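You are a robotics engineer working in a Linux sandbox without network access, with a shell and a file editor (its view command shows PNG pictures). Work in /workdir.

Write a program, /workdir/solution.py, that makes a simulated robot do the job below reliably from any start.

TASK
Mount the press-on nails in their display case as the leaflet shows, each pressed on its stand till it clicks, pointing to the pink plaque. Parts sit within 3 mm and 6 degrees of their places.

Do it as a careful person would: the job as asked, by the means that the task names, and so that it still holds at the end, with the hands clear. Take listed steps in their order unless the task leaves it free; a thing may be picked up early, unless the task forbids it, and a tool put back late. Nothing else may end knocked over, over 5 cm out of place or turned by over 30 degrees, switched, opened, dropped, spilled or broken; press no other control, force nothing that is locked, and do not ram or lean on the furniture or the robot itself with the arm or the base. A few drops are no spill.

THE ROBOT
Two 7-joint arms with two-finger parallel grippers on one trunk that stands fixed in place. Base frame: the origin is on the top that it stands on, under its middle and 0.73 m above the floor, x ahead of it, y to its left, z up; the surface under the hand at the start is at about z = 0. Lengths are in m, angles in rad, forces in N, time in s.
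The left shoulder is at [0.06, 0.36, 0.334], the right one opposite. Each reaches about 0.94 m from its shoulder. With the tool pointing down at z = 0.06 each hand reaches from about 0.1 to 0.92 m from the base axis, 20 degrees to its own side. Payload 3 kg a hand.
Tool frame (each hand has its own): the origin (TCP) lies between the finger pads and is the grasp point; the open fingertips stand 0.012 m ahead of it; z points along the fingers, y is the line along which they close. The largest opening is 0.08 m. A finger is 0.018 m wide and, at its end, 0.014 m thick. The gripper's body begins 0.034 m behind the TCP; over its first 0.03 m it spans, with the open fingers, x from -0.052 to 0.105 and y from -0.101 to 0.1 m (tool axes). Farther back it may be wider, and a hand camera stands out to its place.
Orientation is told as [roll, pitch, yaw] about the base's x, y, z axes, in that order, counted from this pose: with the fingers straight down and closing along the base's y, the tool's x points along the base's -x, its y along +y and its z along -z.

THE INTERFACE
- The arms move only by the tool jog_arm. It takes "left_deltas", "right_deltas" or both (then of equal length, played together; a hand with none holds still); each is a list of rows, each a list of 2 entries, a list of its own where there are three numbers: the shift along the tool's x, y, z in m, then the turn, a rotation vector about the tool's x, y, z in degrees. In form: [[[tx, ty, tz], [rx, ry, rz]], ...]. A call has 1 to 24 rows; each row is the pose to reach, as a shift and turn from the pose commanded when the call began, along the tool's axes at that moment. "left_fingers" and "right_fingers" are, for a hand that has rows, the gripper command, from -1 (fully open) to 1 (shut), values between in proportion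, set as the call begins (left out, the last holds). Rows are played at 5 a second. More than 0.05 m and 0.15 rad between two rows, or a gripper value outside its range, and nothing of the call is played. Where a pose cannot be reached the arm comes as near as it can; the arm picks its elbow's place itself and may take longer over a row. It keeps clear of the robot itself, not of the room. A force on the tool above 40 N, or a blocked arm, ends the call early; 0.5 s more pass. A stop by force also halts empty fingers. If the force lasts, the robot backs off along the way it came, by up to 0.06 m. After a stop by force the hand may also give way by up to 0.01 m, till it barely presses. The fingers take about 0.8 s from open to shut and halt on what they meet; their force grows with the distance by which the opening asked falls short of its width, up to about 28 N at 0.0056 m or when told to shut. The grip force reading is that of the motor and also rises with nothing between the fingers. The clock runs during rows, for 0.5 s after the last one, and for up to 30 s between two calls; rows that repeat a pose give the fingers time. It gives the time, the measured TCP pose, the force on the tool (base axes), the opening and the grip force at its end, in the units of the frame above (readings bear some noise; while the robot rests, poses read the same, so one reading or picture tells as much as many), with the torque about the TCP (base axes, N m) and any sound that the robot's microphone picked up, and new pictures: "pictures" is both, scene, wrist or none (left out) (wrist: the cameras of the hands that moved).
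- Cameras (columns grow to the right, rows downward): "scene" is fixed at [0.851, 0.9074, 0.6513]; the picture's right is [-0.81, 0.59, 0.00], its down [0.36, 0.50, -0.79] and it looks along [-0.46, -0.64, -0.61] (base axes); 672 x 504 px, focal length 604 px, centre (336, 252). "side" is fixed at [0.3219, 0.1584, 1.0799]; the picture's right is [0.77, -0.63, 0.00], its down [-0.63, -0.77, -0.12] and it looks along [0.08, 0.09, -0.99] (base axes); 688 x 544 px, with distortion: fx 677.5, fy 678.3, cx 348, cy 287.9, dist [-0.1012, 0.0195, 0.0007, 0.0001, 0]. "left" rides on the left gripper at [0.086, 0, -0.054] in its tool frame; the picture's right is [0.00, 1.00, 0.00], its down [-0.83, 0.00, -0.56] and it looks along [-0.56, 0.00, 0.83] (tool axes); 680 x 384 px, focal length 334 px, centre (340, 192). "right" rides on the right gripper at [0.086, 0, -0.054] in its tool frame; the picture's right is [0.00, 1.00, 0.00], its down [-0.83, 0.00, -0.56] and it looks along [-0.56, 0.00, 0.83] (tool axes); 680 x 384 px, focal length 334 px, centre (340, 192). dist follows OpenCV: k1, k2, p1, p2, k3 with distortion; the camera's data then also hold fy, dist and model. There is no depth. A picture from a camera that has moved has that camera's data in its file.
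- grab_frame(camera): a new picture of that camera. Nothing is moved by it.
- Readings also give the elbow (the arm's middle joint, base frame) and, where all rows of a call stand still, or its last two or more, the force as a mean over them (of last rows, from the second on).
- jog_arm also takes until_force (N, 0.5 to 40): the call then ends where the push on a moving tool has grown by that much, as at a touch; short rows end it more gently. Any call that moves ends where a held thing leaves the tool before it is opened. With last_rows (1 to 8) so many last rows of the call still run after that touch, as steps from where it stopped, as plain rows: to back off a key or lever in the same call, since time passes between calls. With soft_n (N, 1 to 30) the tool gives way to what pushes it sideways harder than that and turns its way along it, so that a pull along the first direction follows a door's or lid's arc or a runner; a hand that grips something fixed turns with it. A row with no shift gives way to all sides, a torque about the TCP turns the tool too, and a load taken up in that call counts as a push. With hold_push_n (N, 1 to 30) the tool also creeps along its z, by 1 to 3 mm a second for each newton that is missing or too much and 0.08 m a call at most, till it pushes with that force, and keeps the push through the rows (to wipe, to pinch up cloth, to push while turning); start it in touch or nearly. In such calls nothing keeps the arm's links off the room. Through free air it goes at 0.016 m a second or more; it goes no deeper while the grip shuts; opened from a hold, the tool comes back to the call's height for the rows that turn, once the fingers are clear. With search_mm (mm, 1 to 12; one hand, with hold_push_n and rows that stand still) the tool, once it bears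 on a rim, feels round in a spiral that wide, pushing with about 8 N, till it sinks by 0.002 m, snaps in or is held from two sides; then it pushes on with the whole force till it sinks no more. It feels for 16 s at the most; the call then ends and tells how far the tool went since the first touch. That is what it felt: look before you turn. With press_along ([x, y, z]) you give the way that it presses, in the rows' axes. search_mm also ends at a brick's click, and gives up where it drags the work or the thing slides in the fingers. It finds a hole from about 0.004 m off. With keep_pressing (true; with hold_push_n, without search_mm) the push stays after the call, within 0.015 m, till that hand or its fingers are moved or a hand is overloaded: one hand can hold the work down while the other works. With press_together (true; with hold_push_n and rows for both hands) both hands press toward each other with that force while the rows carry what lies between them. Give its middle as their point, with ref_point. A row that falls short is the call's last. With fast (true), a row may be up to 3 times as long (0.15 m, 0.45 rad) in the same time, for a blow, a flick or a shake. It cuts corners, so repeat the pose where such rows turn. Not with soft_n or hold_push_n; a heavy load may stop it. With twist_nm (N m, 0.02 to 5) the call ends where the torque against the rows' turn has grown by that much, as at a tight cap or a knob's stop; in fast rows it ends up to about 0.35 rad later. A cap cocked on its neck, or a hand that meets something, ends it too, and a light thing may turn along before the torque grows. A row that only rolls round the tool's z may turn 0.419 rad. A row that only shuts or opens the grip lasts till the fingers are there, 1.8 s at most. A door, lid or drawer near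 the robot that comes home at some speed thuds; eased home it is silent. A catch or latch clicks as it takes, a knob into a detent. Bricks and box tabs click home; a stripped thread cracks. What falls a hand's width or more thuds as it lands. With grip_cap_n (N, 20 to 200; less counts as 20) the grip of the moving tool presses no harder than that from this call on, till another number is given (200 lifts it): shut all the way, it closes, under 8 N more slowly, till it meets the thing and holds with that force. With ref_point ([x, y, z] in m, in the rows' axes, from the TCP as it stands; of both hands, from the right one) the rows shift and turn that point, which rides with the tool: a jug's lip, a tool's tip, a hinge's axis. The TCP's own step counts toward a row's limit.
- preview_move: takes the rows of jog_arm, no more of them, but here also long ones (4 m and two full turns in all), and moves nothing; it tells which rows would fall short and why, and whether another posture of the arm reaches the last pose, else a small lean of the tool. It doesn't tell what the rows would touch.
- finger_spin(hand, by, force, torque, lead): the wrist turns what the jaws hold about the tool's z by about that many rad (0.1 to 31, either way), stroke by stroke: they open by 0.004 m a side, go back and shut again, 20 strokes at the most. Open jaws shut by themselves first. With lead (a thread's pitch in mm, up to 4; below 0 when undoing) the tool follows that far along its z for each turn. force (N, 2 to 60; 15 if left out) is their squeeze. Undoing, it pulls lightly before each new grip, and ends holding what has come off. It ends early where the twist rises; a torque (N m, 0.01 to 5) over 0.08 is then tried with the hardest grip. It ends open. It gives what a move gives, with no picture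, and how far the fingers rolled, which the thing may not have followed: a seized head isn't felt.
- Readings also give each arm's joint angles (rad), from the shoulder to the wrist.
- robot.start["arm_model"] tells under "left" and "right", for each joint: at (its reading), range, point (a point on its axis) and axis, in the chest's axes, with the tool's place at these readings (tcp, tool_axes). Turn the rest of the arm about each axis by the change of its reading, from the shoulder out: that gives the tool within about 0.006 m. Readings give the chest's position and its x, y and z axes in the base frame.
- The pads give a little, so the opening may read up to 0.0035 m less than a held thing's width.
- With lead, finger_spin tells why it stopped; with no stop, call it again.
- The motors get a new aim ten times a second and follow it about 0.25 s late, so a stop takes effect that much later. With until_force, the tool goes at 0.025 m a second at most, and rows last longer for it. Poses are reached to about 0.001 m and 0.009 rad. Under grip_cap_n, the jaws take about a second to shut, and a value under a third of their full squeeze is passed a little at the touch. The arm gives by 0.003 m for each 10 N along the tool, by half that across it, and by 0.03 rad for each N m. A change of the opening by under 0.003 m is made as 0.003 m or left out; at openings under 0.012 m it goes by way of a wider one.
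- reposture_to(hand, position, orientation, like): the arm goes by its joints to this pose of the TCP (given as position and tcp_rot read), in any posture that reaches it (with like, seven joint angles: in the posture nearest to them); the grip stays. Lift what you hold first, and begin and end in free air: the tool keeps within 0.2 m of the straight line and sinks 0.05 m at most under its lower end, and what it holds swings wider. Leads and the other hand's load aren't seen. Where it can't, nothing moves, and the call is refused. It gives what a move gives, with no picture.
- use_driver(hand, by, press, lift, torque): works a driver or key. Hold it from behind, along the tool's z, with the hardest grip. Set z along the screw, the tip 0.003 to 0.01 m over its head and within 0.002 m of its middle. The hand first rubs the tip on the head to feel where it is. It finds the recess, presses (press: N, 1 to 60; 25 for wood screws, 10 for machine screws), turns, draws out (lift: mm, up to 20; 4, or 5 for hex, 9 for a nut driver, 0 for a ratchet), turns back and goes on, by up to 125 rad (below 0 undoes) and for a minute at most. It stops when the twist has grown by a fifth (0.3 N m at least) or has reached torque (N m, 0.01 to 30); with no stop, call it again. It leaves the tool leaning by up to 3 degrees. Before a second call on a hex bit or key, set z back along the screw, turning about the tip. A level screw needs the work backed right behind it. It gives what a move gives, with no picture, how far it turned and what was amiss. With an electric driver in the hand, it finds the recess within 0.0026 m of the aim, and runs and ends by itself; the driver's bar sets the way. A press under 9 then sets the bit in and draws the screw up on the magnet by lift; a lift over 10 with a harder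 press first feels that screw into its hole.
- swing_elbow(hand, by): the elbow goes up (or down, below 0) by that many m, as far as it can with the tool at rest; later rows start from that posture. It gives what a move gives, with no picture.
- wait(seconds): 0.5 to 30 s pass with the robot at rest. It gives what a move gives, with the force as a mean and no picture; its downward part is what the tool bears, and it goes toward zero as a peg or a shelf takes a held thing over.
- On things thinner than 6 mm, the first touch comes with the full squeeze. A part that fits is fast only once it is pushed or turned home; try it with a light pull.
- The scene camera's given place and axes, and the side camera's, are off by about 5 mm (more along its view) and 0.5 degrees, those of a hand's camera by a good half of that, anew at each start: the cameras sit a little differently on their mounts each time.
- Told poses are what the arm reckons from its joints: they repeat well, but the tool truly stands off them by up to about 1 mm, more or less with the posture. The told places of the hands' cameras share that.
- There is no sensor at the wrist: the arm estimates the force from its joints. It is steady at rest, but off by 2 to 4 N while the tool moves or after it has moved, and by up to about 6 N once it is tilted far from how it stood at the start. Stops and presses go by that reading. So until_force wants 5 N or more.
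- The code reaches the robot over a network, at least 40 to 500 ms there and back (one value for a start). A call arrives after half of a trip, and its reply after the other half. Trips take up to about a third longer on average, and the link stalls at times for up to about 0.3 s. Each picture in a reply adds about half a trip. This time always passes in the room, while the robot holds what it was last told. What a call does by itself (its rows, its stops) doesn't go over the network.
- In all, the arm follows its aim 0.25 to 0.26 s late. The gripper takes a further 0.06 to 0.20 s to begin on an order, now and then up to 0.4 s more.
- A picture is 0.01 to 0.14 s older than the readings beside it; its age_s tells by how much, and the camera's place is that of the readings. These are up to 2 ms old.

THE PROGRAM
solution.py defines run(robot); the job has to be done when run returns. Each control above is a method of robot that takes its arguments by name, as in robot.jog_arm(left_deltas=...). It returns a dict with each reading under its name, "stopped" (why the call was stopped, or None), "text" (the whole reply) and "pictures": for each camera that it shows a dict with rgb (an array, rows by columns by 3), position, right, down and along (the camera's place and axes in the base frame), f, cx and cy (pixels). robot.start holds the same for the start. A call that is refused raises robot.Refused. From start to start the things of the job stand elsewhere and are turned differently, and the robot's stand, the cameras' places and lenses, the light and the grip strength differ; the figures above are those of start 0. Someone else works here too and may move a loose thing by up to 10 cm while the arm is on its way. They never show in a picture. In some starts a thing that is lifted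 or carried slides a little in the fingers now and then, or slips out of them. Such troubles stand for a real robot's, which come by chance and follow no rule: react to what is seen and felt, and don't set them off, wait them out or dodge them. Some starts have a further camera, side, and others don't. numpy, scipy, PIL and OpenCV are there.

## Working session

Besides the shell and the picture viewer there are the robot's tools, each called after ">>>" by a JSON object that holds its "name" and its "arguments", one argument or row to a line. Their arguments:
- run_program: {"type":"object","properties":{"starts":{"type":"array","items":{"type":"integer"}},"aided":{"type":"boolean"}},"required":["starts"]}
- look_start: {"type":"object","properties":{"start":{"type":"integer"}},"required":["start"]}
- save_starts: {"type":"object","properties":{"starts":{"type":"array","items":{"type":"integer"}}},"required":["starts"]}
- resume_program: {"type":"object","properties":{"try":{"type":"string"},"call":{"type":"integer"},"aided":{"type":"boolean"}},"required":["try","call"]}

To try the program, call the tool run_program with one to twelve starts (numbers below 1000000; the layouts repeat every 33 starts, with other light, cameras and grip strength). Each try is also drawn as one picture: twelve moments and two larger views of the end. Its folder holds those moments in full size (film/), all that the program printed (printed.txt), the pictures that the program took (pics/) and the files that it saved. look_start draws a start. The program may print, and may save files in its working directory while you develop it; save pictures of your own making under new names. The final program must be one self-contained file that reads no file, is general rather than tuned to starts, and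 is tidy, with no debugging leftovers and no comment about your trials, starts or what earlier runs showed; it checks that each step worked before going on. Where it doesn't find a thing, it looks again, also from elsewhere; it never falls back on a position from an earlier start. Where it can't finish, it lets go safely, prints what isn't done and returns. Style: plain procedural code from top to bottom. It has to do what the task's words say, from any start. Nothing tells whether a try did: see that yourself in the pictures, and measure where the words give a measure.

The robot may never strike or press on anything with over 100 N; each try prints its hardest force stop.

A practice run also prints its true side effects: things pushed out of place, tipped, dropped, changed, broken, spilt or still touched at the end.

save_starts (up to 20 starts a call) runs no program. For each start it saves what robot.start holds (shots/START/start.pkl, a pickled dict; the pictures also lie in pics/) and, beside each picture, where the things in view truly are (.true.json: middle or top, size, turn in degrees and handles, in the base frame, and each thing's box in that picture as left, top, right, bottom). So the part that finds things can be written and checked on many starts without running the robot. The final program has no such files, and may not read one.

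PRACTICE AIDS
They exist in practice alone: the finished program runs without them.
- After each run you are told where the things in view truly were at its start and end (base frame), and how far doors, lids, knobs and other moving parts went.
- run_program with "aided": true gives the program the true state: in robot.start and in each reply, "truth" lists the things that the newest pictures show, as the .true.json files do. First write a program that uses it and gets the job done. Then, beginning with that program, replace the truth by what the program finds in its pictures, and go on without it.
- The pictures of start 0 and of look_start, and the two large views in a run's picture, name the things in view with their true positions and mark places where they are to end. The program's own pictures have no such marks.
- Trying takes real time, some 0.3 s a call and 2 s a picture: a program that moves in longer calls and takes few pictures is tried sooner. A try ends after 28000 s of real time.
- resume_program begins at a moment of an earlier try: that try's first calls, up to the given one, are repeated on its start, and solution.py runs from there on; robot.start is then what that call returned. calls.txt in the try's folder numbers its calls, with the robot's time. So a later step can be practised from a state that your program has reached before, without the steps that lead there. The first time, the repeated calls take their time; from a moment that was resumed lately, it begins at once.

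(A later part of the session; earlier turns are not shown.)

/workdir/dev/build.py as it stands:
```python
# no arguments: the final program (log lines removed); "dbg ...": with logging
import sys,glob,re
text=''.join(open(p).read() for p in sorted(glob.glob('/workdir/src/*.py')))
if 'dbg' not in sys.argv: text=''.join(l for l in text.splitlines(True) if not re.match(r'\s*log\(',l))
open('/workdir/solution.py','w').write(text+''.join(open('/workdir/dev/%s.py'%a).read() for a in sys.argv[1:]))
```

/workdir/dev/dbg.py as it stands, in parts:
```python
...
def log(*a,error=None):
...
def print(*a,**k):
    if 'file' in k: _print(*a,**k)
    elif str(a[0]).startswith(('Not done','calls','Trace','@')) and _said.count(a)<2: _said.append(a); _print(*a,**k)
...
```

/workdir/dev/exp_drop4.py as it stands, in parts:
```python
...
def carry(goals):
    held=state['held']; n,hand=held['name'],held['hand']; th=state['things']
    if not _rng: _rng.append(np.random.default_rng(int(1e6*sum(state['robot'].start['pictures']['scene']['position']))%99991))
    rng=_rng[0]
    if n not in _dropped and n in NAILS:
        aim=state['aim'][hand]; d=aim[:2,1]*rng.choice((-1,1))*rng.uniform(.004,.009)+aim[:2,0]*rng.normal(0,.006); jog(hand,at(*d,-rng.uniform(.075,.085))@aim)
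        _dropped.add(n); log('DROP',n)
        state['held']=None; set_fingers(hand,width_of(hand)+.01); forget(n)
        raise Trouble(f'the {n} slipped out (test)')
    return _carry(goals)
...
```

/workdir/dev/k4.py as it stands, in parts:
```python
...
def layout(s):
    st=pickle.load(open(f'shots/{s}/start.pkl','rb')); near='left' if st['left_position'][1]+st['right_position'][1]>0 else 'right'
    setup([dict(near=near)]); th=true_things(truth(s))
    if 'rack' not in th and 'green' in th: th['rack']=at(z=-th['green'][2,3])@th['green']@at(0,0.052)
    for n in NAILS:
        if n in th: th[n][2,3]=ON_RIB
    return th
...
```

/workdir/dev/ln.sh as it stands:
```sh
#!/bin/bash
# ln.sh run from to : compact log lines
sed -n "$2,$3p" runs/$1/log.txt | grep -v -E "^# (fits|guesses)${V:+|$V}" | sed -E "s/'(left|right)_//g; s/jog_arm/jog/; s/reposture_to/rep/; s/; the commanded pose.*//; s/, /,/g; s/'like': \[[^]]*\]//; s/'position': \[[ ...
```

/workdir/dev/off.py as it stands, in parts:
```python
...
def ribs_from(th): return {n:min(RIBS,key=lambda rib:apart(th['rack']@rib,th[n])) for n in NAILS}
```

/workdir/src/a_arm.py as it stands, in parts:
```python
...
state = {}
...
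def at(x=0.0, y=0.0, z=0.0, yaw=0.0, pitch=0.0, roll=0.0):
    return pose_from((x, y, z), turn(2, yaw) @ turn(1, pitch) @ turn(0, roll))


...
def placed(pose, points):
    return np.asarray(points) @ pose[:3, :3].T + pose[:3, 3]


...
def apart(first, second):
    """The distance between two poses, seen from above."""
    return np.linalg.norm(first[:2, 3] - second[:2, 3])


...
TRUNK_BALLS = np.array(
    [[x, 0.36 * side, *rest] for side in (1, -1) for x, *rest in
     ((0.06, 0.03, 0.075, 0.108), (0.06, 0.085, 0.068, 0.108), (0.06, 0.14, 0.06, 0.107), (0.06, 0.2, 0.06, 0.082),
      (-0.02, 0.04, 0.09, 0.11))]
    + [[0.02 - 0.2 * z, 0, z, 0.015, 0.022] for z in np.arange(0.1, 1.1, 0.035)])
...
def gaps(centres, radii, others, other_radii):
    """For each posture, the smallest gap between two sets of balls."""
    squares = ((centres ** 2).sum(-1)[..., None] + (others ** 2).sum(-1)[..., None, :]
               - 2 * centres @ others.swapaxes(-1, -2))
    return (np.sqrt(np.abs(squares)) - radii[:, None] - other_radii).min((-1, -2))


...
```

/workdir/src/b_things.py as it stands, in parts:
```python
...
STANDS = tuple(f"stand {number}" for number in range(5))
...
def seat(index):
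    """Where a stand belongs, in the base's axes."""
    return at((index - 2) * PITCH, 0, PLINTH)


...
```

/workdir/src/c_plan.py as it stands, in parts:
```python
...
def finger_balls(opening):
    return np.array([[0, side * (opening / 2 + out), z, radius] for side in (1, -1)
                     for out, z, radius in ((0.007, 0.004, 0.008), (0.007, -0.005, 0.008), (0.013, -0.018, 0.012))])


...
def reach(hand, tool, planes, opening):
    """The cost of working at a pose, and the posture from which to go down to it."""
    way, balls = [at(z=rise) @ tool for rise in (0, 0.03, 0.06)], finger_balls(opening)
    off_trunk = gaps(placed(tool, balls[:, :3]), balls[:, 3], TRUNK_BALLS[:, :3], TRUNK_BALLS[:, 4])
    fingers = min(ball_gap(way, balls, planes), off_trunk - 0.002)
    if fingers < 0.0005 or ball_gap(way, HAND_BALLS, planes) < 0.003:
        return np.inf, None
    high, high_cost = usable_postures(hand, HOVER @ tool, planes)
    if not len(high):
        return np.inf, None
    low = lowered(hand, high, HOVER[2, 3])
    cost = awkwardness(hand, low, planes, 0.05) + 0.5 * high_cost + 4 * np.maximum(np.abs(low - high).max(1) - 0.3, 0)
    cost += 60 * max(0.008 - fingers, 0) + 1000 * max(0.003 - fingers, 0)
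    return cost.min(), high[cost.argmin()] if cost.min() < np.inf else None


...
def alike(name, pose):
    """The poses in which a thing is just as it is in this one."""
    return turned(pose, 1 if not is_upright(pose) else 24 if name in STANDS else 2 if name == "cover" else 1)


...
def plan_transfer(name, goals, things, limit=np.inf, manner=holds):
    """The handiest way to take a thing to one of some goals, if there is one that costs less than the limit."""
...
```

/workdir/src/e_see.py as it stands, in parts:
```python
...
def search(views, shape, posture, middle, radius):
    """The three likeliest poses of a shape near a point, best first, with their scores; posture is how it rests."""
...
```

```bash
cd /workdir; sed -i 's/off_trunk - 0.002)/off_trunk)/' src/c_plan.py; cd dev; cat > /tmp/t7.py <<'E'
import sys; sys.path.insert(0,'/workdir/dev')
from k4 import *
for s,p in ((16,(0.169,-0.324)),):
  for dx in (0.002,0,-0.001,-0.002,-0.003):
    o=[]
    for yaw in (0,0.065,0.13,0.195):
        th=layout(s); state['things']=th; state['home']=dict(th); state['ribs']=ribs_from(th)
        n=min(STANDS,key=lambda n:apart(th[n],at(*p))); th[n]=at(*(th[n][:2,3]+(dx,0)),yaw=yaw)
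        pl=plan_transfer(n,alike(n,th['base']@seat(4)),th)
        if pl['cost']<np.inf:
            t=pl['pose']@pl['hold']; b=finger_balls(pl['opening'])
            o.append('%s %.1f lean %.2f z %.3f gap %.1f'%(pl['hand'][0],pl['cost'],math.asin(t[2,0]),t[2,3],1000*gaps(placed(t,b[:,:3]),b[:,3],TRUNK_BALLS[:,:3],TRUNK_BALLS[:,4])))
        else: o.append('inf')
    print(dx,*o,sep=' | ')
E
export OMP_NUM_THREADS=1; python3 /tmp/t7.py & python3 k6.py 16 8 27 29 31; wait
```

```text
0.002 | l 9.6 lean 1.10 z 0.031 gap 5.4 | l 9.6 lean 1.10 z 0.031 gap 6.3 | l 9.7 lean 1.10 z 0.031 gap 4.8 | l 9.7 lean 1.10 z 0.031 gap 3.9
0 | l 11.0 lean 1.10 z 0.031 gap 3.5 | l 10.9 lean 1.10 z 0.031 gap 4.6 | l 11.1 lean 1.10 z 0.031 gap 3.1 | l 12.3 lean 1.10 z 0.031 gap 1.9
-0.001 | l 12.5 lean 1.10 z 0.031 gap 2.5 | l 11.9 lean 1.10 z 0.031 gap 3.7 | l 12.8 lean 1.10 z 0.031 gap 2.2 | l 14.3 lean 1.10 z 0.031 gap 0.9
-0.002 | l 14.5 lean 1.10 z 0.031 gap 1.5 | l 13.0 lean 1.10 z 0.031 gap 2.9 | l 14.6 lean 1.10 z 0.031 gap 1.4 | inf
-0.003 | l 18.2 lean 1.10 z 0.035 gap 0.5 | l 14.8 lean 1.10 z 0.031 gap 2.0 | l 16.4 lean 1.10 z 0.031 gap 0.5 | inf
16 r 13.6 8.6 Sl13/1.10 Gr5/0.30 5s
8 r 12.8 7.8 Sl10/1.10 11s
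27 l 19.2 13.0 SLIDE base r0.9 Br5/0.30 36s
29 l 13.8 8.8 <purple 7.1 -> 2.9 rack> SLIDE rack r2.2 4s
31 r 95.6 42.9 SLIDE base l2.0 <blue 5.2 -> 4.7 blue> <white 7.8 -> 5.3 white> <purple 7.2 -> 5.8 purple> Gr7/0.45 press g 4o 57s
```

```bash
cd /workdir; python3 dev/build.py dbg exp_drop4; python3 -c "import ast;ast.parse(open('solution.py').read())"; cat dev/tr.sh
```

```text
#!/bin/bash
# tr.sh run start... : troubles, repeated ones folded
r=$1; shift
for s in "$@"; do echo "== $s"; grep -n "TROUBLE" runs/${r}_start$s/log.txt | sed -E 's/# TROUBLE //; s/stopped in row [0-9]+ \((left|right) hand\): the force on the tool/F/; s/stand in hole/hole/' | cut -c1-${W:-80} | awk -F: '{k=$0; sub(/^[0-9]+:/,"",k); if(k==p){n++}else{if(NR>1)printf "%s%s | ",q,(n>1?" x"n:""); q=$0;p=k;n=1}} END{if(NR)print q,(n>1?" x"n:"")}' | cut -c1-${M:-900}; done
```

>>> {"name": "run_program", "arguments": {
  "starts": [841,874,907,866,884,839,843,844],
  "aided": true
}}

```text
start 841: the program ran to its end; ended at 2299 s after 1226 calls; force stops 5, the hardest at 150 N; side effects: none; picture: runs/082_start841/film.png
truly, at the start (base frame, m): nail display base middle [0.363, -0.196, 0.011], turned -127.0 degrees; nail stand middle [0.22, -0.172, 0.023], turned -147.0 degrees; nail stand middle [0.311, -0.107, 0.023], turned -79.0 degrees; nail stand middle [0.123, -0.06, 0.023], turned 92.0 degrees; nail stand middle [0.169, -0.324, 0.023], turned 39.0 degrees; nail stand middle [0.092, -0.114, 0.023], turned -102.0 degrees; clear cover middle [0.588, -0.258, 0.034], turned -41.0 degrees; red nail tip middle [0.475, -0.438, 0.03], turned -59.0 degrees; blue nail tip middle [0.429, -0.537, 0.03], turned -59.0 degrees; white nail tip middle [0.391, -0.467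, 0.03], turned 121.0 degrees; purple nail tip middle [0.5, -0.474, 0.03], turned 121.0 degrees; green nail tip middle [0.409, -0.503, 0.031], turned -59.0 degrees; leaflet middle [0.618, 0.033, 0.133], turned -54.0 degrees; nail drying block middle [0.453, -0.476, 0.016], turned -59.0 degrees
truly, at the end (base frame, m): nail display base middle [0.363, -0.196, 0.011], turned -127.0 degrees; nail stand middle [0.386, -0.165, 0.037], turned -179.0 degrees; nail stand middle [0.409, -0.135, 0.037], turned 17.0 degrees; nail stand middle [0.363, -0.196, 0.037], turned -62.0 degrees; nail stand middle [0.317, -0.257, 0.037], turned -175.0 degrees; nail stand middle [0.341, -0.226, 0.037], turned 62.0 degrees; clear cover middle [0.665, -0.369, 0.034], turned 169.0 degrees; red nail tip middle [0.407, -0.134, 0.058], turned -129.0 degrees; blue nail tip middle [0.385, -0.164, 0.058], turned -127.0 degrees; white nail tip middle [0.361, -0.194, 0.058], turned -127.0 degrees; purple nail tip middle [0.339, -0.225, 0.058], turned -126.0 degrees; green nail tip middle [0.316, -0.256, 0.058], turned -126.0 degrees; nail drying block middle [0.452, -0.478, 0.016], turned -60.0 degrees; leaflet middle [0.618, 0.033, 0.133], turned -54.0 degrees
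calls 1226 pics 316 real 2427 cpu 290

start 874: the program ran to its end; ended at 1510 s after 865 calls; force stops 1, the hardest at 80 N; side effects: none; picture: runs/082_start874/film.png
truly, at the start (base frame, m): nail display base middle [0.363, -0.196, 0.011], turned -127.0 degrees; nail stand middle [0.22, -0.172, 0.023], turned -147.0 degrees; nail stand middle [0.311, -0.107, 0.023], turned -79.0 degrees; nail stand middle [0.123, -0.06, 0.023], turned 92.0 degrees; nail stand middle [0.169, -0.324, 0.023], turned 39.0 degrees; nail stand middle [0.092, -0.114, 0.023], turned -102.0 degrees; clear cover middle [0.588, -0.258, 0.034], turned -41.0 degrees; red nail tip middle [0.475, -0.438, 0.03], turned -59.0 degrees; blue nail tip middle [0.429, -0.537, 0.03], turned -59.0 degrees; white nail tip middle [0.391, -0.467, 0.03], turned 121.0 degrees; purple nail tip middle [0.5, -0.474, 0.03], turned 121.0 degrees; green nail tip middle [0.409, -0.503, 0.031], turned -59.0 degrees; nail drying block middle [0.453, -0.476, 0.016], turned -59.0 degrees; leaflet middle [0.618, 0.033, 0.133], turned -54.0 degrees
truly, at the end (base frame, m): nail display base middle [0.363, -0.196, 0.011], turned -127.0 degrees; nail stand middle [0.386, -0.166, 0.037], turned -179.0 degrees; nail stand middle [0.409, -0.135, 0.037], turned 90.0 degrees; nail stand middle [0.363, -0.196, 0.037], turned -66.0 degrees; nail stand middle [0.317, -0.256, 0.037], turned -178.0 degrees; nail stand middle [0.34, -0.226, 0.037], turned 12.0 degrees; clear cover middle [0.588, -0.258, 0.034], turned -41.0 degrees; red nail tip middle [0.408, -0.134, 0.058], turned -130.0 degrees; blue nail tip middle [0.384, -0.165, 0.058], turned -127.0 degrees; white nail tip middle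 [0.362, -0.195, 0.058], turned -125.0 degrees; purple nail tip middle [0.338, -0.225, 0.058], turned -128.0 degrees; green nail tip middle [0.316, -0.255, 0.058], turned -125.0 degrees; nail drying block middle [0.454, -0.474, 0.016], turned -59.0 degrees; leaflet middle [0.618, 0.033, 0.133], turned -54.0 degrees
calls 865 pics 213 real 1634 cpu 164

start 907: the program ran to its end; ended at 2352 s after 1229 calls; force stops 3, the hardest at 65 N; side effects: none; picture: runs/082_start907/film.png
truly, at the start (base frame, m): nail display base middle [0.363, -0.196, 0.011], turned -127.0 degrees; nail stand middle [0.22, -0.172, 0.023], turned -147.0 degrees; nail stand middle [0.311, -0.107, 0.023], turned -79.0 degrees; nail stand middle [0.123, -0.06, 0.023], turned 92.0 degrees; nail stand middle [0.169, -0.324, 0.023], turned 39.0 degrees; nail stand middle [0.092, -0.114, 0.023], turned -102.0 degrees; clear cover middle [0.588, -0.258, 0.034], turned -41.0 degrees; red nail tip middle [0.475, -0.438, 0.03], turned -59.0 degrees; blue nail tip middle [0.429, -0.537, 0.03], turned -59.0 degrees; white nail tip middle [0.391, -0.467, 0.03], turned 121.0 degrees; purple nail tip middle [0.5, -0.474, 0.03], turned 121.0 degrees; green nail tip middle [0.409, -0.503, 0.031], turned -59.0 degrees; nail drying block middle [0.453, -0.476, 0.016], turned -59.0 degrees; leaflet middle [0.618, 0.033, 0.133], turned -54.0 degrees
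truly, at the end (base frame, m): nail display base middle [0.363, -0.196, 0.011], turned -127.0 degrees; nail stand middle [0.386, -0.166, 0.037], turned 112.0 degrees; nail stand middle [0.409, -0.135, 0.037], turned 49.0 degrees; nail stand middle [0.363, -0.196, 0.037], turned -68.0 degrees; nail stand middle [0.317, -0.256, 0.037], turned -176.0 degrees; nail stand middle [0.34, -0.226, 0.037], turned 10.0 degrees; clear cover middle [0.588, -0.258, 0.034], turned -41.0 degrees; red nail tip middle [0.408, -0.134, 0.058], turned -130.0 degrees; blue nail tip middle [0.385, -0.165, 0.058], turned -126.0 degrees; white nail tip middle [0.386, -0.249, 0.003], turned -150.0 degrees; purple nail tip middle [0.338, -0.225, 0.058], turned -126.0 degrees; green nail tip middle [0.316, -0.255, 0.058], turned -126.0 degrees; nail drying block middle [0.463, -0.49, 0.016], turned -73.0 degrees; leaflet middle [0.618, 0.033, 0.133], turned -54.0 degrees
@skipped white
calls 1229 pics 354 real 2477 cpu 320

start 866: the program ran to its end; ended at 2574 s after 1212 calls; force stops 5, the hardest at 67 N; side effects: none; picture: runs/082_start866/film.png
truly, at the start (base frame, m): nail display base middle [0.36, -0.245, 0.011], turned 134.0 degrees; nail stand middle [0.182, -0.271, 0.023], turned -33.0 degrees; nail stand middle [0.114, -0.247, 0.023], turned 135.0 degrees; nail stand middle [0.34, -0.408, 0.023], turned -157.0 degrees; nail stand middle [0.274, -0.302, 0.023], turned 112.0 degrees; nail stand middle [0.438, -0.08, 0.023], turned -60.0 degrees; clear cover middle [0.427, -0.158, 0.034], turned -44.0 degrees; red nail tip middle [0.565, -0.339, 0.03], turned -36.0 degrees; blue nail tip middle [0.563, -0.449, 0.03], turned -36.0 degrees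; white nail tip middle [0.5, -0.399, 0.03], turned 144.0 degrees; purple nail tip middle [0.603, -0.362, 0.03], turned 144.0 degrees; green nail tip middle [0.531, -0.425, 0.031], turned -36.0 degrees; leaflet middle [0.588, 0.096, 0.133], turned -42.0 degrees; nail drying block middle [0.561, -0.383, 0.016], turned -36.0 degrees
truly, at the end (base frame, m): nail display base middle [0.36, -0.245, 0.011], turned 134.0 degrees; nail stand middle [0.334, -0.218, 0.037], turned 58.0 degrees; nail stand middle [0.307, -0.19, 0.037], turned 164.0 degrees; nail stand middle [0.36, -0.246, 0.037], turned -66.0 degrees; nail stand middle [0.414, -0.3, 0.037], turned 44.0 degrees; nail stand middle [0.387, -0.273, 0.037], turned -16.0 degrees; clear cover middle [0.382, -0.029, 0.034], turned -134.0 degrees; red nail tip middle [0.415, -0.299, 0.058], turned 134.0 degrees; blue nail tip middle [0.388, -0.272, 0.058], turned 133.0 degrees; white nail tip middle [0.361, -0.245, 0.058], turned 136.0 degrees; purple nail tip middle [0.335, -0.217, 0.058], turned 135.0 degrees; green nail tip middle [0.525, -0.423, 0.028], turned -30.0 degrees; nail polish bottle middle [0.371, 0.414, 0.037], turned -41.0 degrees; nail polish bottle middle [0.265, 0.47, 0.037], turned -37.0 degrees; nail drying block middle [0.565, -0.387, 0.016], turned -43.0 degrees; leaflet middle [0.588, 0.096, 0.133], turned -42.0 degrees
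@skipped green
calls 1212 pics 302 real 2558 cpu 289

start 884: the program ran to its end; ended at 2762 s after 1269 calls; force stops 0; side effects: none; picture: runs/082_start884/film.png
truly, at the start (base frame, m): nail display base middle [0.244, -0.321, 0.011], turned 144.0 degrees; nail stand middle [0.083, -0.156, 0.023], turned 10.0 degrees; nail stand middle [0.362, 0.014, 0.023], turned 136.0 degrees; nail stand middle [0.364, -0.327, 0.023], turned 43.0 degrees; nail stand middle [0.1, -0.242, 0.023], turned 38.0 degrees; nail stand middle [0.3, 0.023, 0.023], turned -117.0 degrees; clear cover middle [0.383, -0.202, 0.034], turned -24.0 degrees; red nail tip middle [0.474, -0.349, 0.03], turned -44.0 degrees; blue nail tip middle [0.456, -0.457, 0.03], turned -44.0 degrees; white nail tip middle [0.401, -0.399, 0.03], turned 136.0 degrees; purple nail tip middle [0.508, -0.377, 0.03], turned 136.0 degrees; green nail tip middle [0.427, -0.429, 0.031], turned -44.0 degrees; leaflet middle [0.7, -0.028, 0.133], turned -43.0 degrees; nail drying block middle [0.463, -0.392, 0.016], turned -44.0 degrees
truly, at the end (base frame, m): nail display base middle [0.244, -0.281, 0.011], turned 132.0 degrees; nail stand middle [0.218, -0.253, 0.037], turned 69.0 degrees; nail stand middle [0.244, -0.281, 0.037], turned -125.0 degrees; nail stand middle [0.294, -0.338, 0.037], turned 92.0 degrees; nail stand middle [0.193, -0.225, 0.037], turned 65.0 degrees; nail stand middle [0.269, -0.31, 0.037], turned -165.0 degrees; clear cover middle [0.3, -0.058, 0.034], turned 156.0 degrees; red nail tip middle [0.295, -0.337, 0.058], turned 131.0 degrees; blue nail tip middle [0.506, 0.083, 0.003], turned 128.0 degrees; white nail tip middle [0.245, -0.28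, 0.058], turned 132.0 degrees; purple nail tip middle [0.22, -0.252, 0.058], turned 132.0 degrees; green nail tip middle [0.195, -0.224, 0.058], turned 133.0 degrees; nail drying block middle [0.436, -0.363, 0.016], turned -20.0 degrees
@skipped blue
calls 1269 pics 300 real 2823 cpu 427

start 839: the program ran to its end; ended at 1610 s after 919 calls; force stops 4, the hardest at 73 N; side effects: none; picture: runs/082_start839/film.png
truly, at the start (base frame, m): nail display base middle [0.343, 0.179, 0.011], turned 48.0 degrees; nail stand middle [0.513, 0.278, 0.023], turned -30.0 degrees; nail stand middle [0.381, 0.356, 0.023], turned 75.0 degrees; nail stand middle [0.443, 0.436, 0.023], turned 158.0 degrees; nail stand middle [0.312, 0.324, 0.023], turned -103.0 degrees; nail stand middle [0.501, 0.418, 0.023], turned -94.0 degrees; clear cover middle [0.53, 0.148, 0.034], turned 55.0 degrees; red nail tip middle [0.213, 0.029, 0.03], turned -139.0 degrees; blue nail tip middle [0.107, 0.057, 0.03], turned -139.0 degrees; white nail tip middle [0.17, 0.106, 0.03], turned 41.0 degrees; purple nail tip middle [0.182, -0.002, 0.03], turned 41.0 degrees; green nail tip middle [0.137, 0.083, 0.031], turned -139.0 degrees; leaflet middle [0.665, 0.055, 0.133], turned -135.0 degrees; nail drying block middle [0.171, 0.044, 0.016], turned -139.0 degrees
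truly, at the end (base frame, m): nail display base middle [0.343, 0.179, 0.011], turned 48.0 degrees; nail stand middle [0.343, 0.179, 0.037], turned -177.0 degrees; nail stand middle [0.317, 0.151, 0.037], turned 92.0 degrees; nail stand middle [0.369, 0.207, 0.037], turned 83.0 degrees; nail stand middle [0.292, 0.123, 0.037], turned -162.0 degrees; nail stand middle [0.395, 0.235, 0.037], turned 59.0 degrees; clear cover middle [0.53, 0.148, 0.034], turned 55.0 degrees; red nail tip middle [0.293, 0.122, 0.058], turned 48.0 degrees; blue nail tip middle [0.319, 0.15, 0.058], turned 47.0 degrees; white nail tip middle [0.344, 0.178, 0.058], turned 46.0 degrees; purple nail tip middle [0.37, 0.206, 0.058], turned 47.0 degrees; green nail tip middle [0.396, 0.234, 0.058], turned 45.0 degrees; nail drying block middle [0.188, 0.066, 0.016], turned -164.0 degrees; leaflet middle [0.665, 0.055, 0.133], turned -135.0 degrees
calls 919 pics 213 real 1740 cpu 188

start 843: the program ran to its end; ended at 3157 s after 1454 calls; force stops 5, the hardest at 83 N; side effects: none; picture: runs/082_start843/film.png
truly, at the start (base frame, m): nail display base middle [0.253, -0.256, 0.011], turned 134.0 degrees; nail stand middle [0.414, -0.22, 0.023], turned -145.0 degrees; nail stand middle [0.331, -0.213, 0.023], turned -21.0 degrees; nail stand middle [0.218, -0.401, 0.023], turned 120.0 degrees; nail stand middle [0.027, -0.183, 0.023], turned 121.0 degrees; nail stand middle [0.2, -0.05, 0.023], turned -9.0 degrees; clear cover middle [0.538, -0.205, 0.034], turned -36.0 degrees; red nail tip middle [0.485, -0.333, 0.03], turned -55.0 degrees; blue nail tip middle [0.447, -0.436, 0.03], turned -55.0 degrees; white nail tip middle [0.404, -0.368, 0.03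], turned 125.0 degrees; purple nail tip middle [0.513, -0.367, 0.03], turned 125.0 degrees; green nail tip middle [0.424, -0.403, 0.031], turned -55.0 degrees; leaflet middle [0.585, -0.008, 0.133], turned -47.0 degrees; nail drying block middle [0.466, -0.373, 0.016], turned -55.0 degrees
truly, at the end (base frame, m): nail display base middle [0.275, -0.23, 0.011], turned 125.0 degrees; nail stand middle [0.275, -0.231, 0.037], turned -35.0 degrees; nail stand middle [0.319, -0.292, 0.037], turned -25.0 degrees; nail stand middle [0.232, -0.168, 0.037], turned -115.0 degrees; nail stand middle [0.253, -0.199, 0.037], turned -9.0 degrees; nail stand middle [0.297, -0.262, 0.037], turned -173.0 degrees; clear cover middle [0.722, -0.368, 0.034], turned 144.0 degrees; red nail tip middle [0.32, -0.291, 0.058], turned 133.0 degrees; blue nail tip middle [0.299, -0.261, 0.058], turned 125.0 degrees; white nail tip middle [0.277, -0.23, 0.058], turned 127.0 degrees; purple nail tip middle [0.404, -0.299, 0.003], turned -85.0 degrees; green nail tip middle [0.233, -0.167, 0.058], turned 122.0 degrees; nail polish bottle middle [0.371, 0.414, 0.037], turned -41.0 degrees; nail polish bottle middle [0.265, 0.47, 0.037], turned -37.0 degrees; nail drying block middle [0.471, -0.361, 0.016], turned -83.0 degrees; skin lotion bottle middle [0.208, 0.576, 0.07], turned -59.0 degrees
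@skipped white
@skipped red
@skipped purple
calls 1454 pics 362 real 3112 cpu 355

start 844: the program ran to its end; ended at 2297 s after 1195 calls; force stops 1, the hardest at 40 N; side effects: none; picture: runs/082_start844/film.png
truly, at the start (base frame, m): nail display base middle [0.249, -0.185, 0.011], turned 5.0 degrees; nail stand middle [0.134, -0.004, 0.023], turned 14.0 degrees; nail stand middle [0.329, 0.053, 0.023], turned 53.0 degrees; nail stand middle [0.073, -0.162, 0.023], turned -8.0 degrees; nail stand middle [0.197, 0.077, 0.023], turned 146.0 degrees; nail stand middle [0.149, 0.118, 0.023], turned -98.0 degrees; clear cover middle [0.415, -0.113, 0.034], turned -43.0 degrees; red nail tip middle [0.387, -0.364, 0.03], turned -60.0 degrees; blue nail tip middle [0.339, -0.462, 0.03], turned -60.0 degrees; white nail tip middle [0.303, -0.391, 0.03], turned 120.0 degrees; purple nail tip middle [0.412, -0.4, 0.03], turned 120.0 degrees; green nail tip middle [0.32, -0.427, 0.031], turned -60.0 degrees; leaflet middle [0.559, 0.1, 0.133], turned -39.0 degrees; nail drying block middle [0.365, -0.402, 0.016], turned -60.0 degrees
truly, at the end (base frame, m): nail display base middle [0.277, -0.156, 0.011], turned -19.0 degrees; nail stand middle [0.277, -0.156, 0.037], turned -171.0 degrees; nail stand middle [0.205, -0.131, 0.037], turned -27.0 degrees; nail stand middle [0.241, -0.144, 0.037], turned 78.0 degrees; nail stand middle [0.312, -0.169, 0.037], turned 156.0 degrees; nail stand middle [0.348, -0.181, 0.037], turned -132.0 degrees; clear cover middle [0.523, -0.225, 0.034], turned 17.0 degrees; red nail tip middle [0.205, -0.133, 0.058], turned -21.0 degrees; blue nail tip middle [0.24, -0.145, 0.058], turned -22.0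 degrees; white nail tip middle [0.276, -0.158, 0.058], turned -17.0 degrees; purple nail tip middle [0.312, -0.17, 0.058], turned -19.0 degrees; green nail tip middle [0.313, -0.438, 0.014], turned 111.0 degrees; nail polish bottle middle [0.3, 0.484, 0.037], turned -41.0 degrees; leaflet middle [0.559, 0.1, 0.133], turned -39.0 degrees; nail drying block middle [0.367, -0.399, 0.016], turned -61.0 degrees
@skipped green
calls 1195 pics 320 real 2450 cpu 375
```

```bash
cd /workdir; for s in 841 874 907 866 839 843 844; do echo "== $s"; grep -n "force on the tool" runs/082_start$s/log.txt | grep -v "as was asked" | grep -v TROUBLE | sed -E "s/'(left|right)_//g; s/ w ([0-9.]+) \[[^]]*\]/ w \1/; s/, /,/g; s/; the commanded pose.*//; s/\([a-z]* hand\): the force on the tool/F/" | cut -c1-250; done
```

```text
== 841
481:245 jog_arm r {deltas': (19,[[0.0473,0.0495,0.0146],[0.0,0.0,-0.0]]),'hold_push_n': 6,'press_along': [-0.296,-0.0,0.955]} -> 460.9 [0.5908,-0.4305,0.0147] [0.0,0.298,-2.354] F [-1.7,0.1,3.4] w 0.0002 ['stopped in row 16 F passed its limit at 40 N
526:269 jog_arm r {deltas': (5,[[0.0,0.0,-0.012],[0.0,0.0,0.0]])} -> 498.1 [0.538,-0.4337,0.0142] [-0.002,-0.004,0.581] F [-0.4,2.1,2.5] w 0.0217 ['stopped in row 2 F passed its limit at 150 N (the readings are from after the stop)
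785:413 jog_arm r {deltas': (6,[[-0.0035,0.0074,0.0838],[0.0,0.0,0.0]])} -> 752.1 [0.4306,-0.5274,0.0444] [0.004,-0.002,0.576] F [-1.9,1.0,4.2] w 0.0127 ['stopped in row 6 F passed its limit at 59 N (the readings are from after the stop)
1095:585 jog_arm r {deltas': (5,[[-0.0096,-0.0071,0.0791],[0.0,0.0,0.0]])} -> 1067.8 [0.4021,-0.4675,0.0444] [0.0,0.002,0.511] F [-0.2,-0.1,4.2] w 0.0137 ['stopped in row 5 F passed its limit at 83 N (the readings are from after the stop)
1918:1062 jog_arm r {deltas': (6,[[-0.0298,-0.005,0.0775],[0.0,0.0,0.0]])} -> 1986.1 [0.421,-0.5008,0.0466] [0.0,0.3,0.508] F [-0.5,0.0,-0.3] w 0.0118 ['stopped in row 6 F passed its limit at 76 N (the readings are from after the stop)
== 874
882:479 jog_arm r {deltas': (6,[[0.0096,0.0052,0.0813],[0.0,0.0,0.0]])} -> 829.2 [0.4979,-0.4692,0.0453] [0.0,-0.147,0.541] F [0.1,0.3,2.0] w 0.0127 ['stopped in row 6 F passed its limit at 80 N (the readings are from after the stop)
== 907
347:179 jog_arm r {deltas': (6,[[0.0044,0.0076,0.0834],[0.0,0.0,0.0]])} -> 357.2 [0.4686,-0.432,0.0437] [-0.002,0.0,0.52] F [1.1,0.8,0.4] w 0.0158 ['stopped in row 6 F passed its limit at 65 N (the readings are from after the stop)
1026:548 jog_arm l {deltas': (5,[[-0.0405,-0.0635,0.0],[0.0,0.0,0.0]])} -> 1043.0 [0.3981,-0.2801,0.105] [1.553,0.599,3.131] F [2.5,-2.4,1.4] w 0.0277 ['stopped in row 5 F passed its limit at 59 N (the readings are from after the stop)
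1922:1017 jog_arm r {deltas': (5,[[-0.0036,0.0062,0.0795],[0.0,0.0,0.0]])} -> 1913.9 [0.384,-0.5047,0.0438] [0.004,0.0,0.92] F [0.3,-0.1,1.9] w 0.0122 ['stopped in row 5 F passed its limit at 58 N (the readings are from after the stop)
== 866
606:345 jog_arm r {deltas': (6,[[-0.0062,-0.0083,0.0829],[0.0,0.0,0.0]])} -> 796.9 [0.5632,-0.3289,0.0452] [0.002,0.148,-2.19] F [-0.9,0.9,0.3] w 0.0156 ['stopped in row 6 F passed its limit at 67 N (the readings are from after the stop)
972:546 jog_arm l {deltas': (8,[[-0.0007,0.0013,-0.0232],[0.0,0.0,0.0]])} -> 1210.4 [0.4135,-0.3019,0.0737] [0.007,-0.004,-2.37] F [0.9,0.8,-0.3] w 0.0 ['stopped in row 3 F passed its limit at 40 N (the readings are from after the stop)
1163:653 jog_arm r {deltas': (5,[[-0.0094,0.0048,0.0786],[0.0,0.0,0.0]])} -> 1436.8 [0.4944,-0.4001,0.0447] [0.0,0.15,0.962] F [0.5,0.6,-0.2] w 0.0135 ['stopped in row 5 F passed its limit at 56 N (the readings are from after the stop)
1824:1033 jog_arm r {deltas': (2,[[0.0,0.0,0.0],[0.0,0.0,0.0]]),fingers': 0.832} -> 2253.4 [0.5324,-0.4249,0.0323] [0.0,0.152,-2.231] F [0.8,0.6,-0.2] w 0.0114 ['stopped in row 1 F passed its limit at 40 N (the readings are from after the stop)
1828:1036 jog_arm r {deltas': (5,[[-0.0147,0.0063,0.0753],[0.0,0.0,0.0]])} -> 2259.3 [0.5349,-0.431,0.0467] [0.0,0.151,-2.232] F [-0.2,1.4,0.0] w 0.0114 ['stopped in row 5 F passed its limit at 40 N (the readings are from after the stop)
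== 839
640:347 jog_arm r {deltas': (6,[[0.0076,0.0044,0.0842],[0.0,0.0,0.0]])} -> 620.5 [0.1152,0.1114,0.0433] [0.0,0.002,1.866] F [2.0,-0.5,1.0] w 0.0125 ['stopped in row 6 F passed its limit at 73 N (the readings are from after the stop)
734:399 jog_arm r {deltas': (2,[[0.0,0.0,0.0],[0.0,0.0,0.0]]),fingers': 0.428} -> 709.0 [0.0735,0.1023,0.023] [0.003,-0.15,-1.913] F [1.0,-1.6,2.0] w 0.0231 ['stopped in row 1 F passed its limit at 40 N (the readings are from after the stop)
1051:576 jog_arm l {deltas': (6,[[0.0134,0.0085,0.0816],[0.0,0.0,0.0]])} -> 1004.5 [0.1737,0.014,0.0454] [0.0,-0.147,1.859] F [-0.8,2.2,-0.2] w 0.0121 ['stopped in row 6 F passed its limit at 50 N (the readings are from after the stop)
1387:771 jog_arm r {deltas': (6,[[0.0045,-0.007,0.0849],[0.0,0.0,0.0]])} -> 1345.7 [0.1819,0.1097,0.044] [0.002,0.0,1.876] F [-1.7,-2.9,-0.2] w 0.0112 ['stopped in row 6 F passed its limit at 48 N (the readings are from after the stop)
== 843
635:347 jog_arm r {deltas': (6,[[-0.0107,0.0067,0.083],[0.0,0.0,0.0]])} -> 779.7 [0.4443,-0.4308,0.0454] [0.002,0.15,0.591] F [-0.3,0.5,1.7] w 0.0129 ['stopped in row 6 F passed its limit at 64 N (the readings are from after the stop)
988:553 jog_arm r {deltas': (5,[[0.002,0.0058,0.0756],[0.0,0.0,0.0]])} -> 1244.7 [0.4135,-0.3546,0.0438] [-0.002,-0.002,2.121] F [0.7,0.7,-2.8] w 0.0215 ['stopped in row 5 F passed its limit at 81 N (the readings are from after the stop)
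1089:611 jog_arm r {deltas': (4,[[-0.0,-0.0,-0.012],[0.0,0.0,0.0]])} -> 1352.1 [0.4158,-0.3597,0.0234] [-0.007,-0.003,1.628] F [0.1,0.5,-0.9] w 0.0257 ['stopped in row 2 F passed its limit at 83 N (the readings are from after the stop)
1135:634 jog_arm r {deltas': (5,[[0.0,0.0,-0.012],[0.0,0.0,0.0]])} -> 1399.5 [0.4172,-0.36,0.0233] [0.0,0.002,-1.559] F [-1.4,-0.4,0.0] w 0.0218 ['stopped in row 2 F passed its limit at 59 N (the readings are from after the stop)
2115:1209 jog_arm l {deltas': (6,[[-0.0203,0.082,0.0001],[0.0,0.0,0.0]])} -> 2587.3 [0.4001,-0.277,0.1012] [-1.576,0.197,0.0] F [-1.8,-2.2,6.5] w 0.0277 ['stopped in row 6 F passed its limit at 77 N (the readings are from after the stop)
== 844
1863:1058 jog_arm l {deltas': (4,[[0.0052,-0.0,-0.0108],[0.0,0.0,0.0]])} -> 2032.2 [0.3011,-0.4444,0.0262] [-0.002,0.451,1.326] F [-1.8,-1.0,1.3] w 0.0343 ['stopped in row 2 F passed its limit at 40 N (the readings are from after the stop)
```

```bash
cd /workdir; W=190 bash dev/ln.sh 082_start841 508 530; echo; W=190 bash dev/ln.sh 082_start843 1074 1092;  echo; W=190 bash dev/ln.sh 082_start843 1122 1137
```

```text
# placed stand 3 0.62 [0.1 -0.1 -0.0 0.0 -0.0 0.0] | err 0.7 0.7 1.2 yaw 0 tilt 0 T 0
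# placed stand 4 0.52 [0.1 0.0 0.0 -0.0 -0.0 -0.0] | err 0.7 1.4 1.1 yaw 0 tilt 0 T 0
# make way red inf None
# plan red right cost 5.2 lean -0.00
261 rep r {} [0.5378,-0.4339,0.1042] [0.002,-0.002,0.675] F [-0.8,2.0,0.2] w 0.0798
262 jog r {(2,[[0.0,0.0,0.0]),fingers': 0.08} [0.5377,-0.4337,0.1042] [0.002,-0.002,0.675] F [-0.9,1.8,-0.1] w 0.0369
263 picture 78 right
# confirm red 0.88 moved [-1.4 -0.7 0.1 0.0 -0.0 4.1] | err -0.4 0.4 -0.1 yaw 178 tilt 180 T 180
264 jog r {(5,[[0.0014,0.0007,0.0701]),uf: 12} [0.5368,-0.4343,0.0335] [0.004,-0.002,0.605] F [0.2,0.5,2.0] w 0.0369
265 picture 79 right
# confirm red 0.85 moved [-0.1 0.1 -0.1 0.0 0.0 1.2] | err -0.4 0.2 -0.0 yaw 176 tilt 180 T 180
266 jog r {(4,[[0.0001,-0.0001,0.0119]),uf: 12} [0.5366,-0.434,0.0218] [0.003,0.0,0.581] F [0.5,0.6,1.9] w 0.0369
267 jog r {(13,[[0.0,-0.0,0.018]),uf: 6} [0.5371,-0.4341,0.0126] [0.003,0.0,0.581] F [-0.1,1.5,1.9] w 0.0369 ["F 
# before grip [0.2 0.6 -1.5 0.2 -0.0 -0.1]
268 jog r {(2,[[0.0,0.0,0.0]),fingers': 0.36} [0.5371,-0.4342,0.0126] [0.003,0.0,0.581] F [-0.1,1.1,1.6] w 0.0276
# after grip [0.2 0.7 -1.5 0.2 -0.0 -0.1] 0.0276 asked 0.0256 rough_holds
269 jog r {(5,[[0.0,0.0,-0.012])} [0.538,-0.4337,0.0142] [-0.002,-0.004,0.581] F [-0.4,2.1,2.5] w 0.0217 ['F passed its limit at 150 N (the readings are from after the stop)
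# TROUBLE red nail the red slipped out of the fingers
270 jog r {(7,[[-0.0004,-0.0002,-0.1058])} [0.5374,-0.4343,0.1196] [-0.002,-0.004,0.583] F [-1.3,0.9,1.4] w 0.0256
271 jog r {(2,[[0.0,0.0,0.0]),fingers': -1.0} [0.5375,-0.4343,0.1195] [-0.002,-0.004,0.583] F [-1.2,0.8,1.4] w 0.08
272 rep r {} [0.5167,-0.4841,0.2073] [0.002,0.59,1.051] F [-0.5,3.7,-2.0] w 0.08

# plan white right cost 8.1 lean -0.00
603 rep r {} [0.4151,-0.359,0.114] [0.002,0.0,1.568] F [0.3,1.0,-0.8] w 0.0799
604 jog r {(2,[[0.0,0.0,0.0]),fingers': 0.08} [0.415,-0.3591,0.1141] [0.002,0.002,1.574] F [0.3,0.8,-1.1] w 0.037
605 picture 138 right
# confirm white 0.85 moved [0.3 -0.2 0.1 0.0 0.0 -3.0] | err 0.1 0.5 -0.3 yaw -179 tilt 180 T 180
606 jog r {(6,[[0.0003,-0.0004,0.0701]),uf: 12} [0.4159,-0.3594,0.0442] [-0.004,-0.002,1.623] F [0.4,-0.2,-0.3] w 0.037
607 picture 139 right
# confirm white 0.85 moved [-0.0 -0.0 0.1 -0.0 0.0 -0.2] | err 0.1 0.6 -0.3 yaw -179 tilt 180 T 180
608 jog r {(4,[[-0.0,-0.0,0.0121]),uf: 12} [0.4157,-0.3594,0.032] [-0.004,-0.002,1.623] F [0.9,0.0,-1.9] w 0.037
609 jog r {(13,[[-0.0,0.0,0.018]),uf: 6} [0.4159,-0.3594,0.0223] [-0.004,-0.002,1.623] F [1.0,-0.1,-1.0] w 0.037 ["F 
# before grip [0.0 0.5 -1.6 -0.2 0.1 -0.3]
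610 jog r {(2,[[0.0,0.0,0.0]),fingers': 0.36} [0.4158,-0.3594,0.0224] [-0.004,-0.002,1.629] F [0.4,0.3,-2.2] w 0.0277
# after grip [0.0 0.4 -1.5 -0.2 0.1 0.1] 0.0277 asked 0.0256 rough_holds
611 jog r {(4,[[-0.0,-0.0,-0.012])} [0.4158,-0.3597,0.0234] [-0.007,-0.003,1.628] F [0.1,0.5,-0.9] w 0.0257 ['F passed its limit at 83 N (the readings are from after the stop)
# TROUBLE white nail the white slipped out of the fingers
612 jog r {(6,[[-0.0003,-0.0007,-0.0966])} [0.4162,-0.3594,0.1195] [-0.007,-0.003,1.628] F [0.2,1.4,-1.5] w 0.0257
613 jog r {(2,[[0.0,0.0,0.0]),fingers': -1.0} [0.4162,-0.3592,0.1192] [-0.007,-0.003,1.628] F [0.0,1.3,-1.8] w 0.0799

627 jog r {(2,[[0.0,0.0,0.0]),fingers': 0.08} [0.4182,-0.3585,0.1141] [0.002,0.0,-1.468] F [0.7,1.2,-3.4] w 0.037
628 picture 146 right
# confirm white 0.80 moved [1.0 0.1 0.0 0.0 -0.0 3.9] | err -0.1 0.4 -0.0 yaw 177 tilt 180 T 180
629 jog r {(6,[[-0.001,-0.0004,0.07]),uf: 12} [0.4175,-0.3596,0.0442] [0.0,0.001,-1.536] F [0.0,1.5,-1.4] w 0.037
630 picture 147 right
# confirm white 0.80 moved [0.0 0.0 0.0 0.0 -0.0 1.3] | err -0.1 0.4 -0.1 yaw 176 tilt 180 T 180
631 jog r {(4,[[-0.0,-0.0001,0.012]),uf: 12} [0.4177,-0.3597,0.032] [0.0,0.002,-1.557] F [0.5,0.7,-0.9] w 0.037
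632 jog r {(13,[[-0.0,-0.0,0.018]),uf: 6} [0.4176,-0.3601,0.0224] [0.0,0.0,-1.557] F [-0.2,-0.3,-1.0] w 0.037 ["F 
# before grip [0.5 -0.5 -1.6 -0.0 0.0 0.3]
633 jog r {(2,[[0.0,0.0,0.0]),fingers': 0.36} [0.4176,-0.3601,0.0225] [0.0,0.0,-1.557] F [-0.3,-0.4,-2.3] w 0.0277
# after grip [0.5 -0.5 -1.5 -0.0 0.0 0.3] 0.0277 asked 0.0256 rough_holds
634 jog r {(5,[[0.0,0.0,-0.012])} [0.4172,-0.36,0.0233] [0.0,0.002,-1.559] F [-1.4,-0.4,0.0] w 0.0218 ['F passed its limit at 59 N (the readings are from after the stop)
# TROUBLE white nail the white slipped out of the fingers
635 jog r {(6,[[0.0002,0.0,-0.0967])} [0.4172,-0.3603,0.1196] [0.0,0.002,-1.559] F [0.9,1.3,-3.2] w 0.0257
```

```bash
cd /workdir; cat > /tmp/t8.py <<'E'
import glob,re,collections,sys
T=collections.defaultdict(collections.Counter); FF=collections.defaultdict(list)
for f in sorted(glob.glob('/workdir/runs/0[5-9]*/log.txt')):
    L=open(f).read().split('\n'); tilt=None
    for i,l in enumerate(L):
        m=re.match(r'# plan (\w+)',l)
        if m: name=m[1]; tilt=None
        m=re.match(r'# confirm (red|blue|white|purple|green) .*true tilt (\d+)',l)
        if m: tilt=int(m[2])
        m=re.match(r'# after grip \[.*\] ([0-9.]+) asked ([0-9.]+) (\w+)',l)
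        if m and tilt is not None and name in ('red','blue','white','purple','green'):
            z=float(re.search(r'-> [0-9.]+ \[[^,]*,[^,]*, ([0-9.]+)',L[i-1])[1])
            if z>0.028: continue
            w=float(m[1]); key=(m[3],'up' if tilt<20 else 'back' if tilt>160 else 'propped','ends' if m[2]=='0.0256' else 'wide' if w>0.0185 else 'sides')
            nx=' '.join(L[i+1:i+4]); fm=re.search(r'limit at (\d+) N',nx)
            r='force' if fm else 'miss' if "didn't get" in nx else 'slip' if 'slipped' in nx else 'ok'
            T[key][r]+=1
            if fm: FF[key].append(f.split('/')[-2][:3]+'_'+f.split('/')[-2][9:]+':%d=%s'%(i+2,fm[1]))
for k in sorted(T): print(k,dict(T[k]),*FF[k])
E
python3 /tmp/t8.py; W=60 M=1500 bash dev/tr.sh 082 841 874 907 866 884 839 843 844 | sed -E 's/(red|blue|white|purple|green) nail: the //g; s/slipped out \(test\)/DROP/g; s/ out of the fingers//g; s/fingers didn.t get the/miss/g'
```

```text
('holds', 'back', 'ends') {'miss': 2}
('holds', 'back', 'sides') {'ok': 150, 'slip': 2}
('holds', 'propped', 'ends') {'miss': 5, 'ok': 1}
('holds', 'propped', 'sides') {'ok': 1, 'miss': 1}
('holds', 'up', 'ends') {'ok': 293, 'slip': 5, 'miss': 3}
('holds', 'up', 'sides') {'ok': 48, 'miss': 2, 'force': 1} 082_839:734=40
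('rough_holds', 'back', 'ends') {'miss': 15, 'force': 5, 'slip': 16, 'ok': 2} 072_771:706=40 082_841:526=150 082_843:1089=83 082_843:1135=59 082_844:1863=40
('rough_holds', 'back', 'sides') {'ok': 11, 'miss': 4, 'force': 1} 082_907:1920=58
('rough_holds', 'back', 'wide') {'ok': 12, 'force': 1} 082_843:986=81
('rough_holds', 'propped', 'ends') {'miss': 1}
('rough_holds', 'propped', 'sides') {'miss': 3}
('rough_holds', 'propped', 'wide') {'ok': 1}
('rough_holds', 'up', 'ends') {'ok': 13}
('rough_holds', 'up', 'sides') {'ok': 2}
('rough_holds', 'up', 'wide') {'ok': 4}
== 841
306:red nail the red DROP | 339:red nail the right hand fell short: F changed by as much x2 | 527:red nail the red slipped | 673:red nail the miss red | 788:blue nail the blue DROP | 826:blue nail the blue slipped | 1028:blue nail the blue doesn't go in | 1098:white nail the white DROP | 1136:white nail the white slipped | 1451:white nail the white isn't in its place | 1532:purple nail the purple DROP | 1625:purple nail the purple sits badly in the fingers x2 | 1687:purple nail the purple slipped x2 | 1921:green nail the green DROP | 1959:green nail the green slipped 
== 874
330:red nail the red DROP | 508:blue nail the blue DROP | 670:blue nail the blue isn't in its place | 732:white nail the white DROP | 885:purple nail the purple DROP | 921:purple nail the miss purple | 1012:purple nail the purple sits badly in the fingers x2 | 1258:green nail the green DROP | 1294:green nail the green slipped | 1386:green nail the miss green 
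== 907
350:red nail the red DROP | 388:red nail the red slipped x2 | 722:blue nail the blue isn't where it was | 753:blue nail the red isn't in its place | 809:blue nail the miss blue | 851:blue nail the blue slipped x2 | 1029:blue nail the blue DROP | 1137:white nail the white isn't where it was x2 | 1229:white nail the miss white | 1252:white nail the white is out of reach x2 | 1346:white nail the miss white | 1375:white nail the white is out of reach | 1417:white nail the miss white | 1549:white nail the white DROP | 1550:skipped white | 1572:purple nail the purple isn't where it was | 1616:purple nail the purple slipped | 1707:purple nail the purple sits badly in the fingers | 1711:purple nail the purple DROP | 1825:purple nail the purple isn't in its place | 1878:green nail the green isn't where it was | 1925:green nail the green DROP | 2196:green nail the miss green 
== 866
101:hole 1 the stand 3 slipped x2 | 213:hole 1 the right hand fell short: F changed by as much a | 429:hole 4 the stand 1 sits badly in the fingers | 609:red nail the red DROP | 647:red nail the miss red x2 | 888:red nail the red slipped | 1003:blue nail the blue DROP | 1047:blue nail the blue sits badly in the fingers | 1166:white nail the white DROP | 1361:purple nail the purple DROP | 1398:purple nail the miss purple | 1429:purple nail the red isn't in its place | 1550:purple nail the purple sits badly in the fingers | 1556:purple nail the purple slipped | 1764:purple nail the purple isn't in its place | 1831:green nail the green DROP | 1865:green nail the miss green x5 | 2076:green nail the green isn't where it was | 2118:green nail the miss green | 2153:green nail the green is out of reach | 2154:skipped green 
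== 884
87:hole 1 the left hand fell short: out of reach x2 | 111:hole 1 the right hand fell short: out of reach | 126:hole 1 the left hand fell short: out of reach | 388:red nail the red DROP | 648:red nail the red isn't in its place | 715:blue nail the blue DROP | 739:blue nail the blue is out of reach | 886:blue nail the miss blue | 1041:blue nail the blue is out of reach x6 | 1162:skipped blue | 1214:white nail the white DROP | 1446:white nail the white isn't in its place x4 | 1732:purple nail the purple DROP | 1808:purple nail the white isn't in its place | 2051:green nail the green isn't where it was | 2093:green nail the green slipped | 2196:green nail the green DROP 
== 839
309:red nail the red DROP | 351:red nail the red slipped | 643:blue nail the blue DROP | 668:blue nail the red isn't in its place | 735:blue nail the miss blue | 857:white nail the white DROP | 1054:purple nail the purple DROP | 1090:purple nail the miss purple | 1307:purple nail the purple isn't in its place | 1390:green nail the green DROP | 1433:green nail the green slipped 
== 843
377:red nail the red DROP | 413:red nail the red slipped | 638:blue nail the blue DROP | 891:white nail the miss white x2 | 991:white nail the white DROP | 1031:white nail the white is out of reach | 1090:white nail the white slipped x3 | 1235:white nail the red isn't in its place | 1503:white nail the white isn't in its place | 1504:skipped white | 1540:purple nail the purple slipped x3 | 1792:purple nail the miss purple x3 | 2038:purple nail the blue isn't in its place | 2118:purple nail the purple DROP | 2184:purple nail the red isn't in its place | 2185:skipped red | 2197:skipped purple | 2253:green nail the green isn't where it was | 2298:green nail the green slipped | 2405:green nail the green DROP 
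== 844
328:red nail the red DROP | 368:red nail the miss red | 642:blue nail the blue DROP | 832:white nail the white DROP | 873:white nail the miss white x2 | 982:white nail can't find the white | 1101:white nail the white is out of reach x3 | 1232:white nail can't find the white | 1493:purple nail the purple DROP | 1645:green nail the green isn't where it was | 1771:green nail the left hand fell short: F changed by as mu | 1864:green nail the left hand fell short: F passed its limit | 1866:green nail the green slipped x2 | 2015:green nail the right hand fell short: out of reach | 2031:green nail the miss green | 2070:green nail the right hand fell short: out of reach | 2087:green nail the left hand fell short: F changed by as mu | 2088:skipped green 
```

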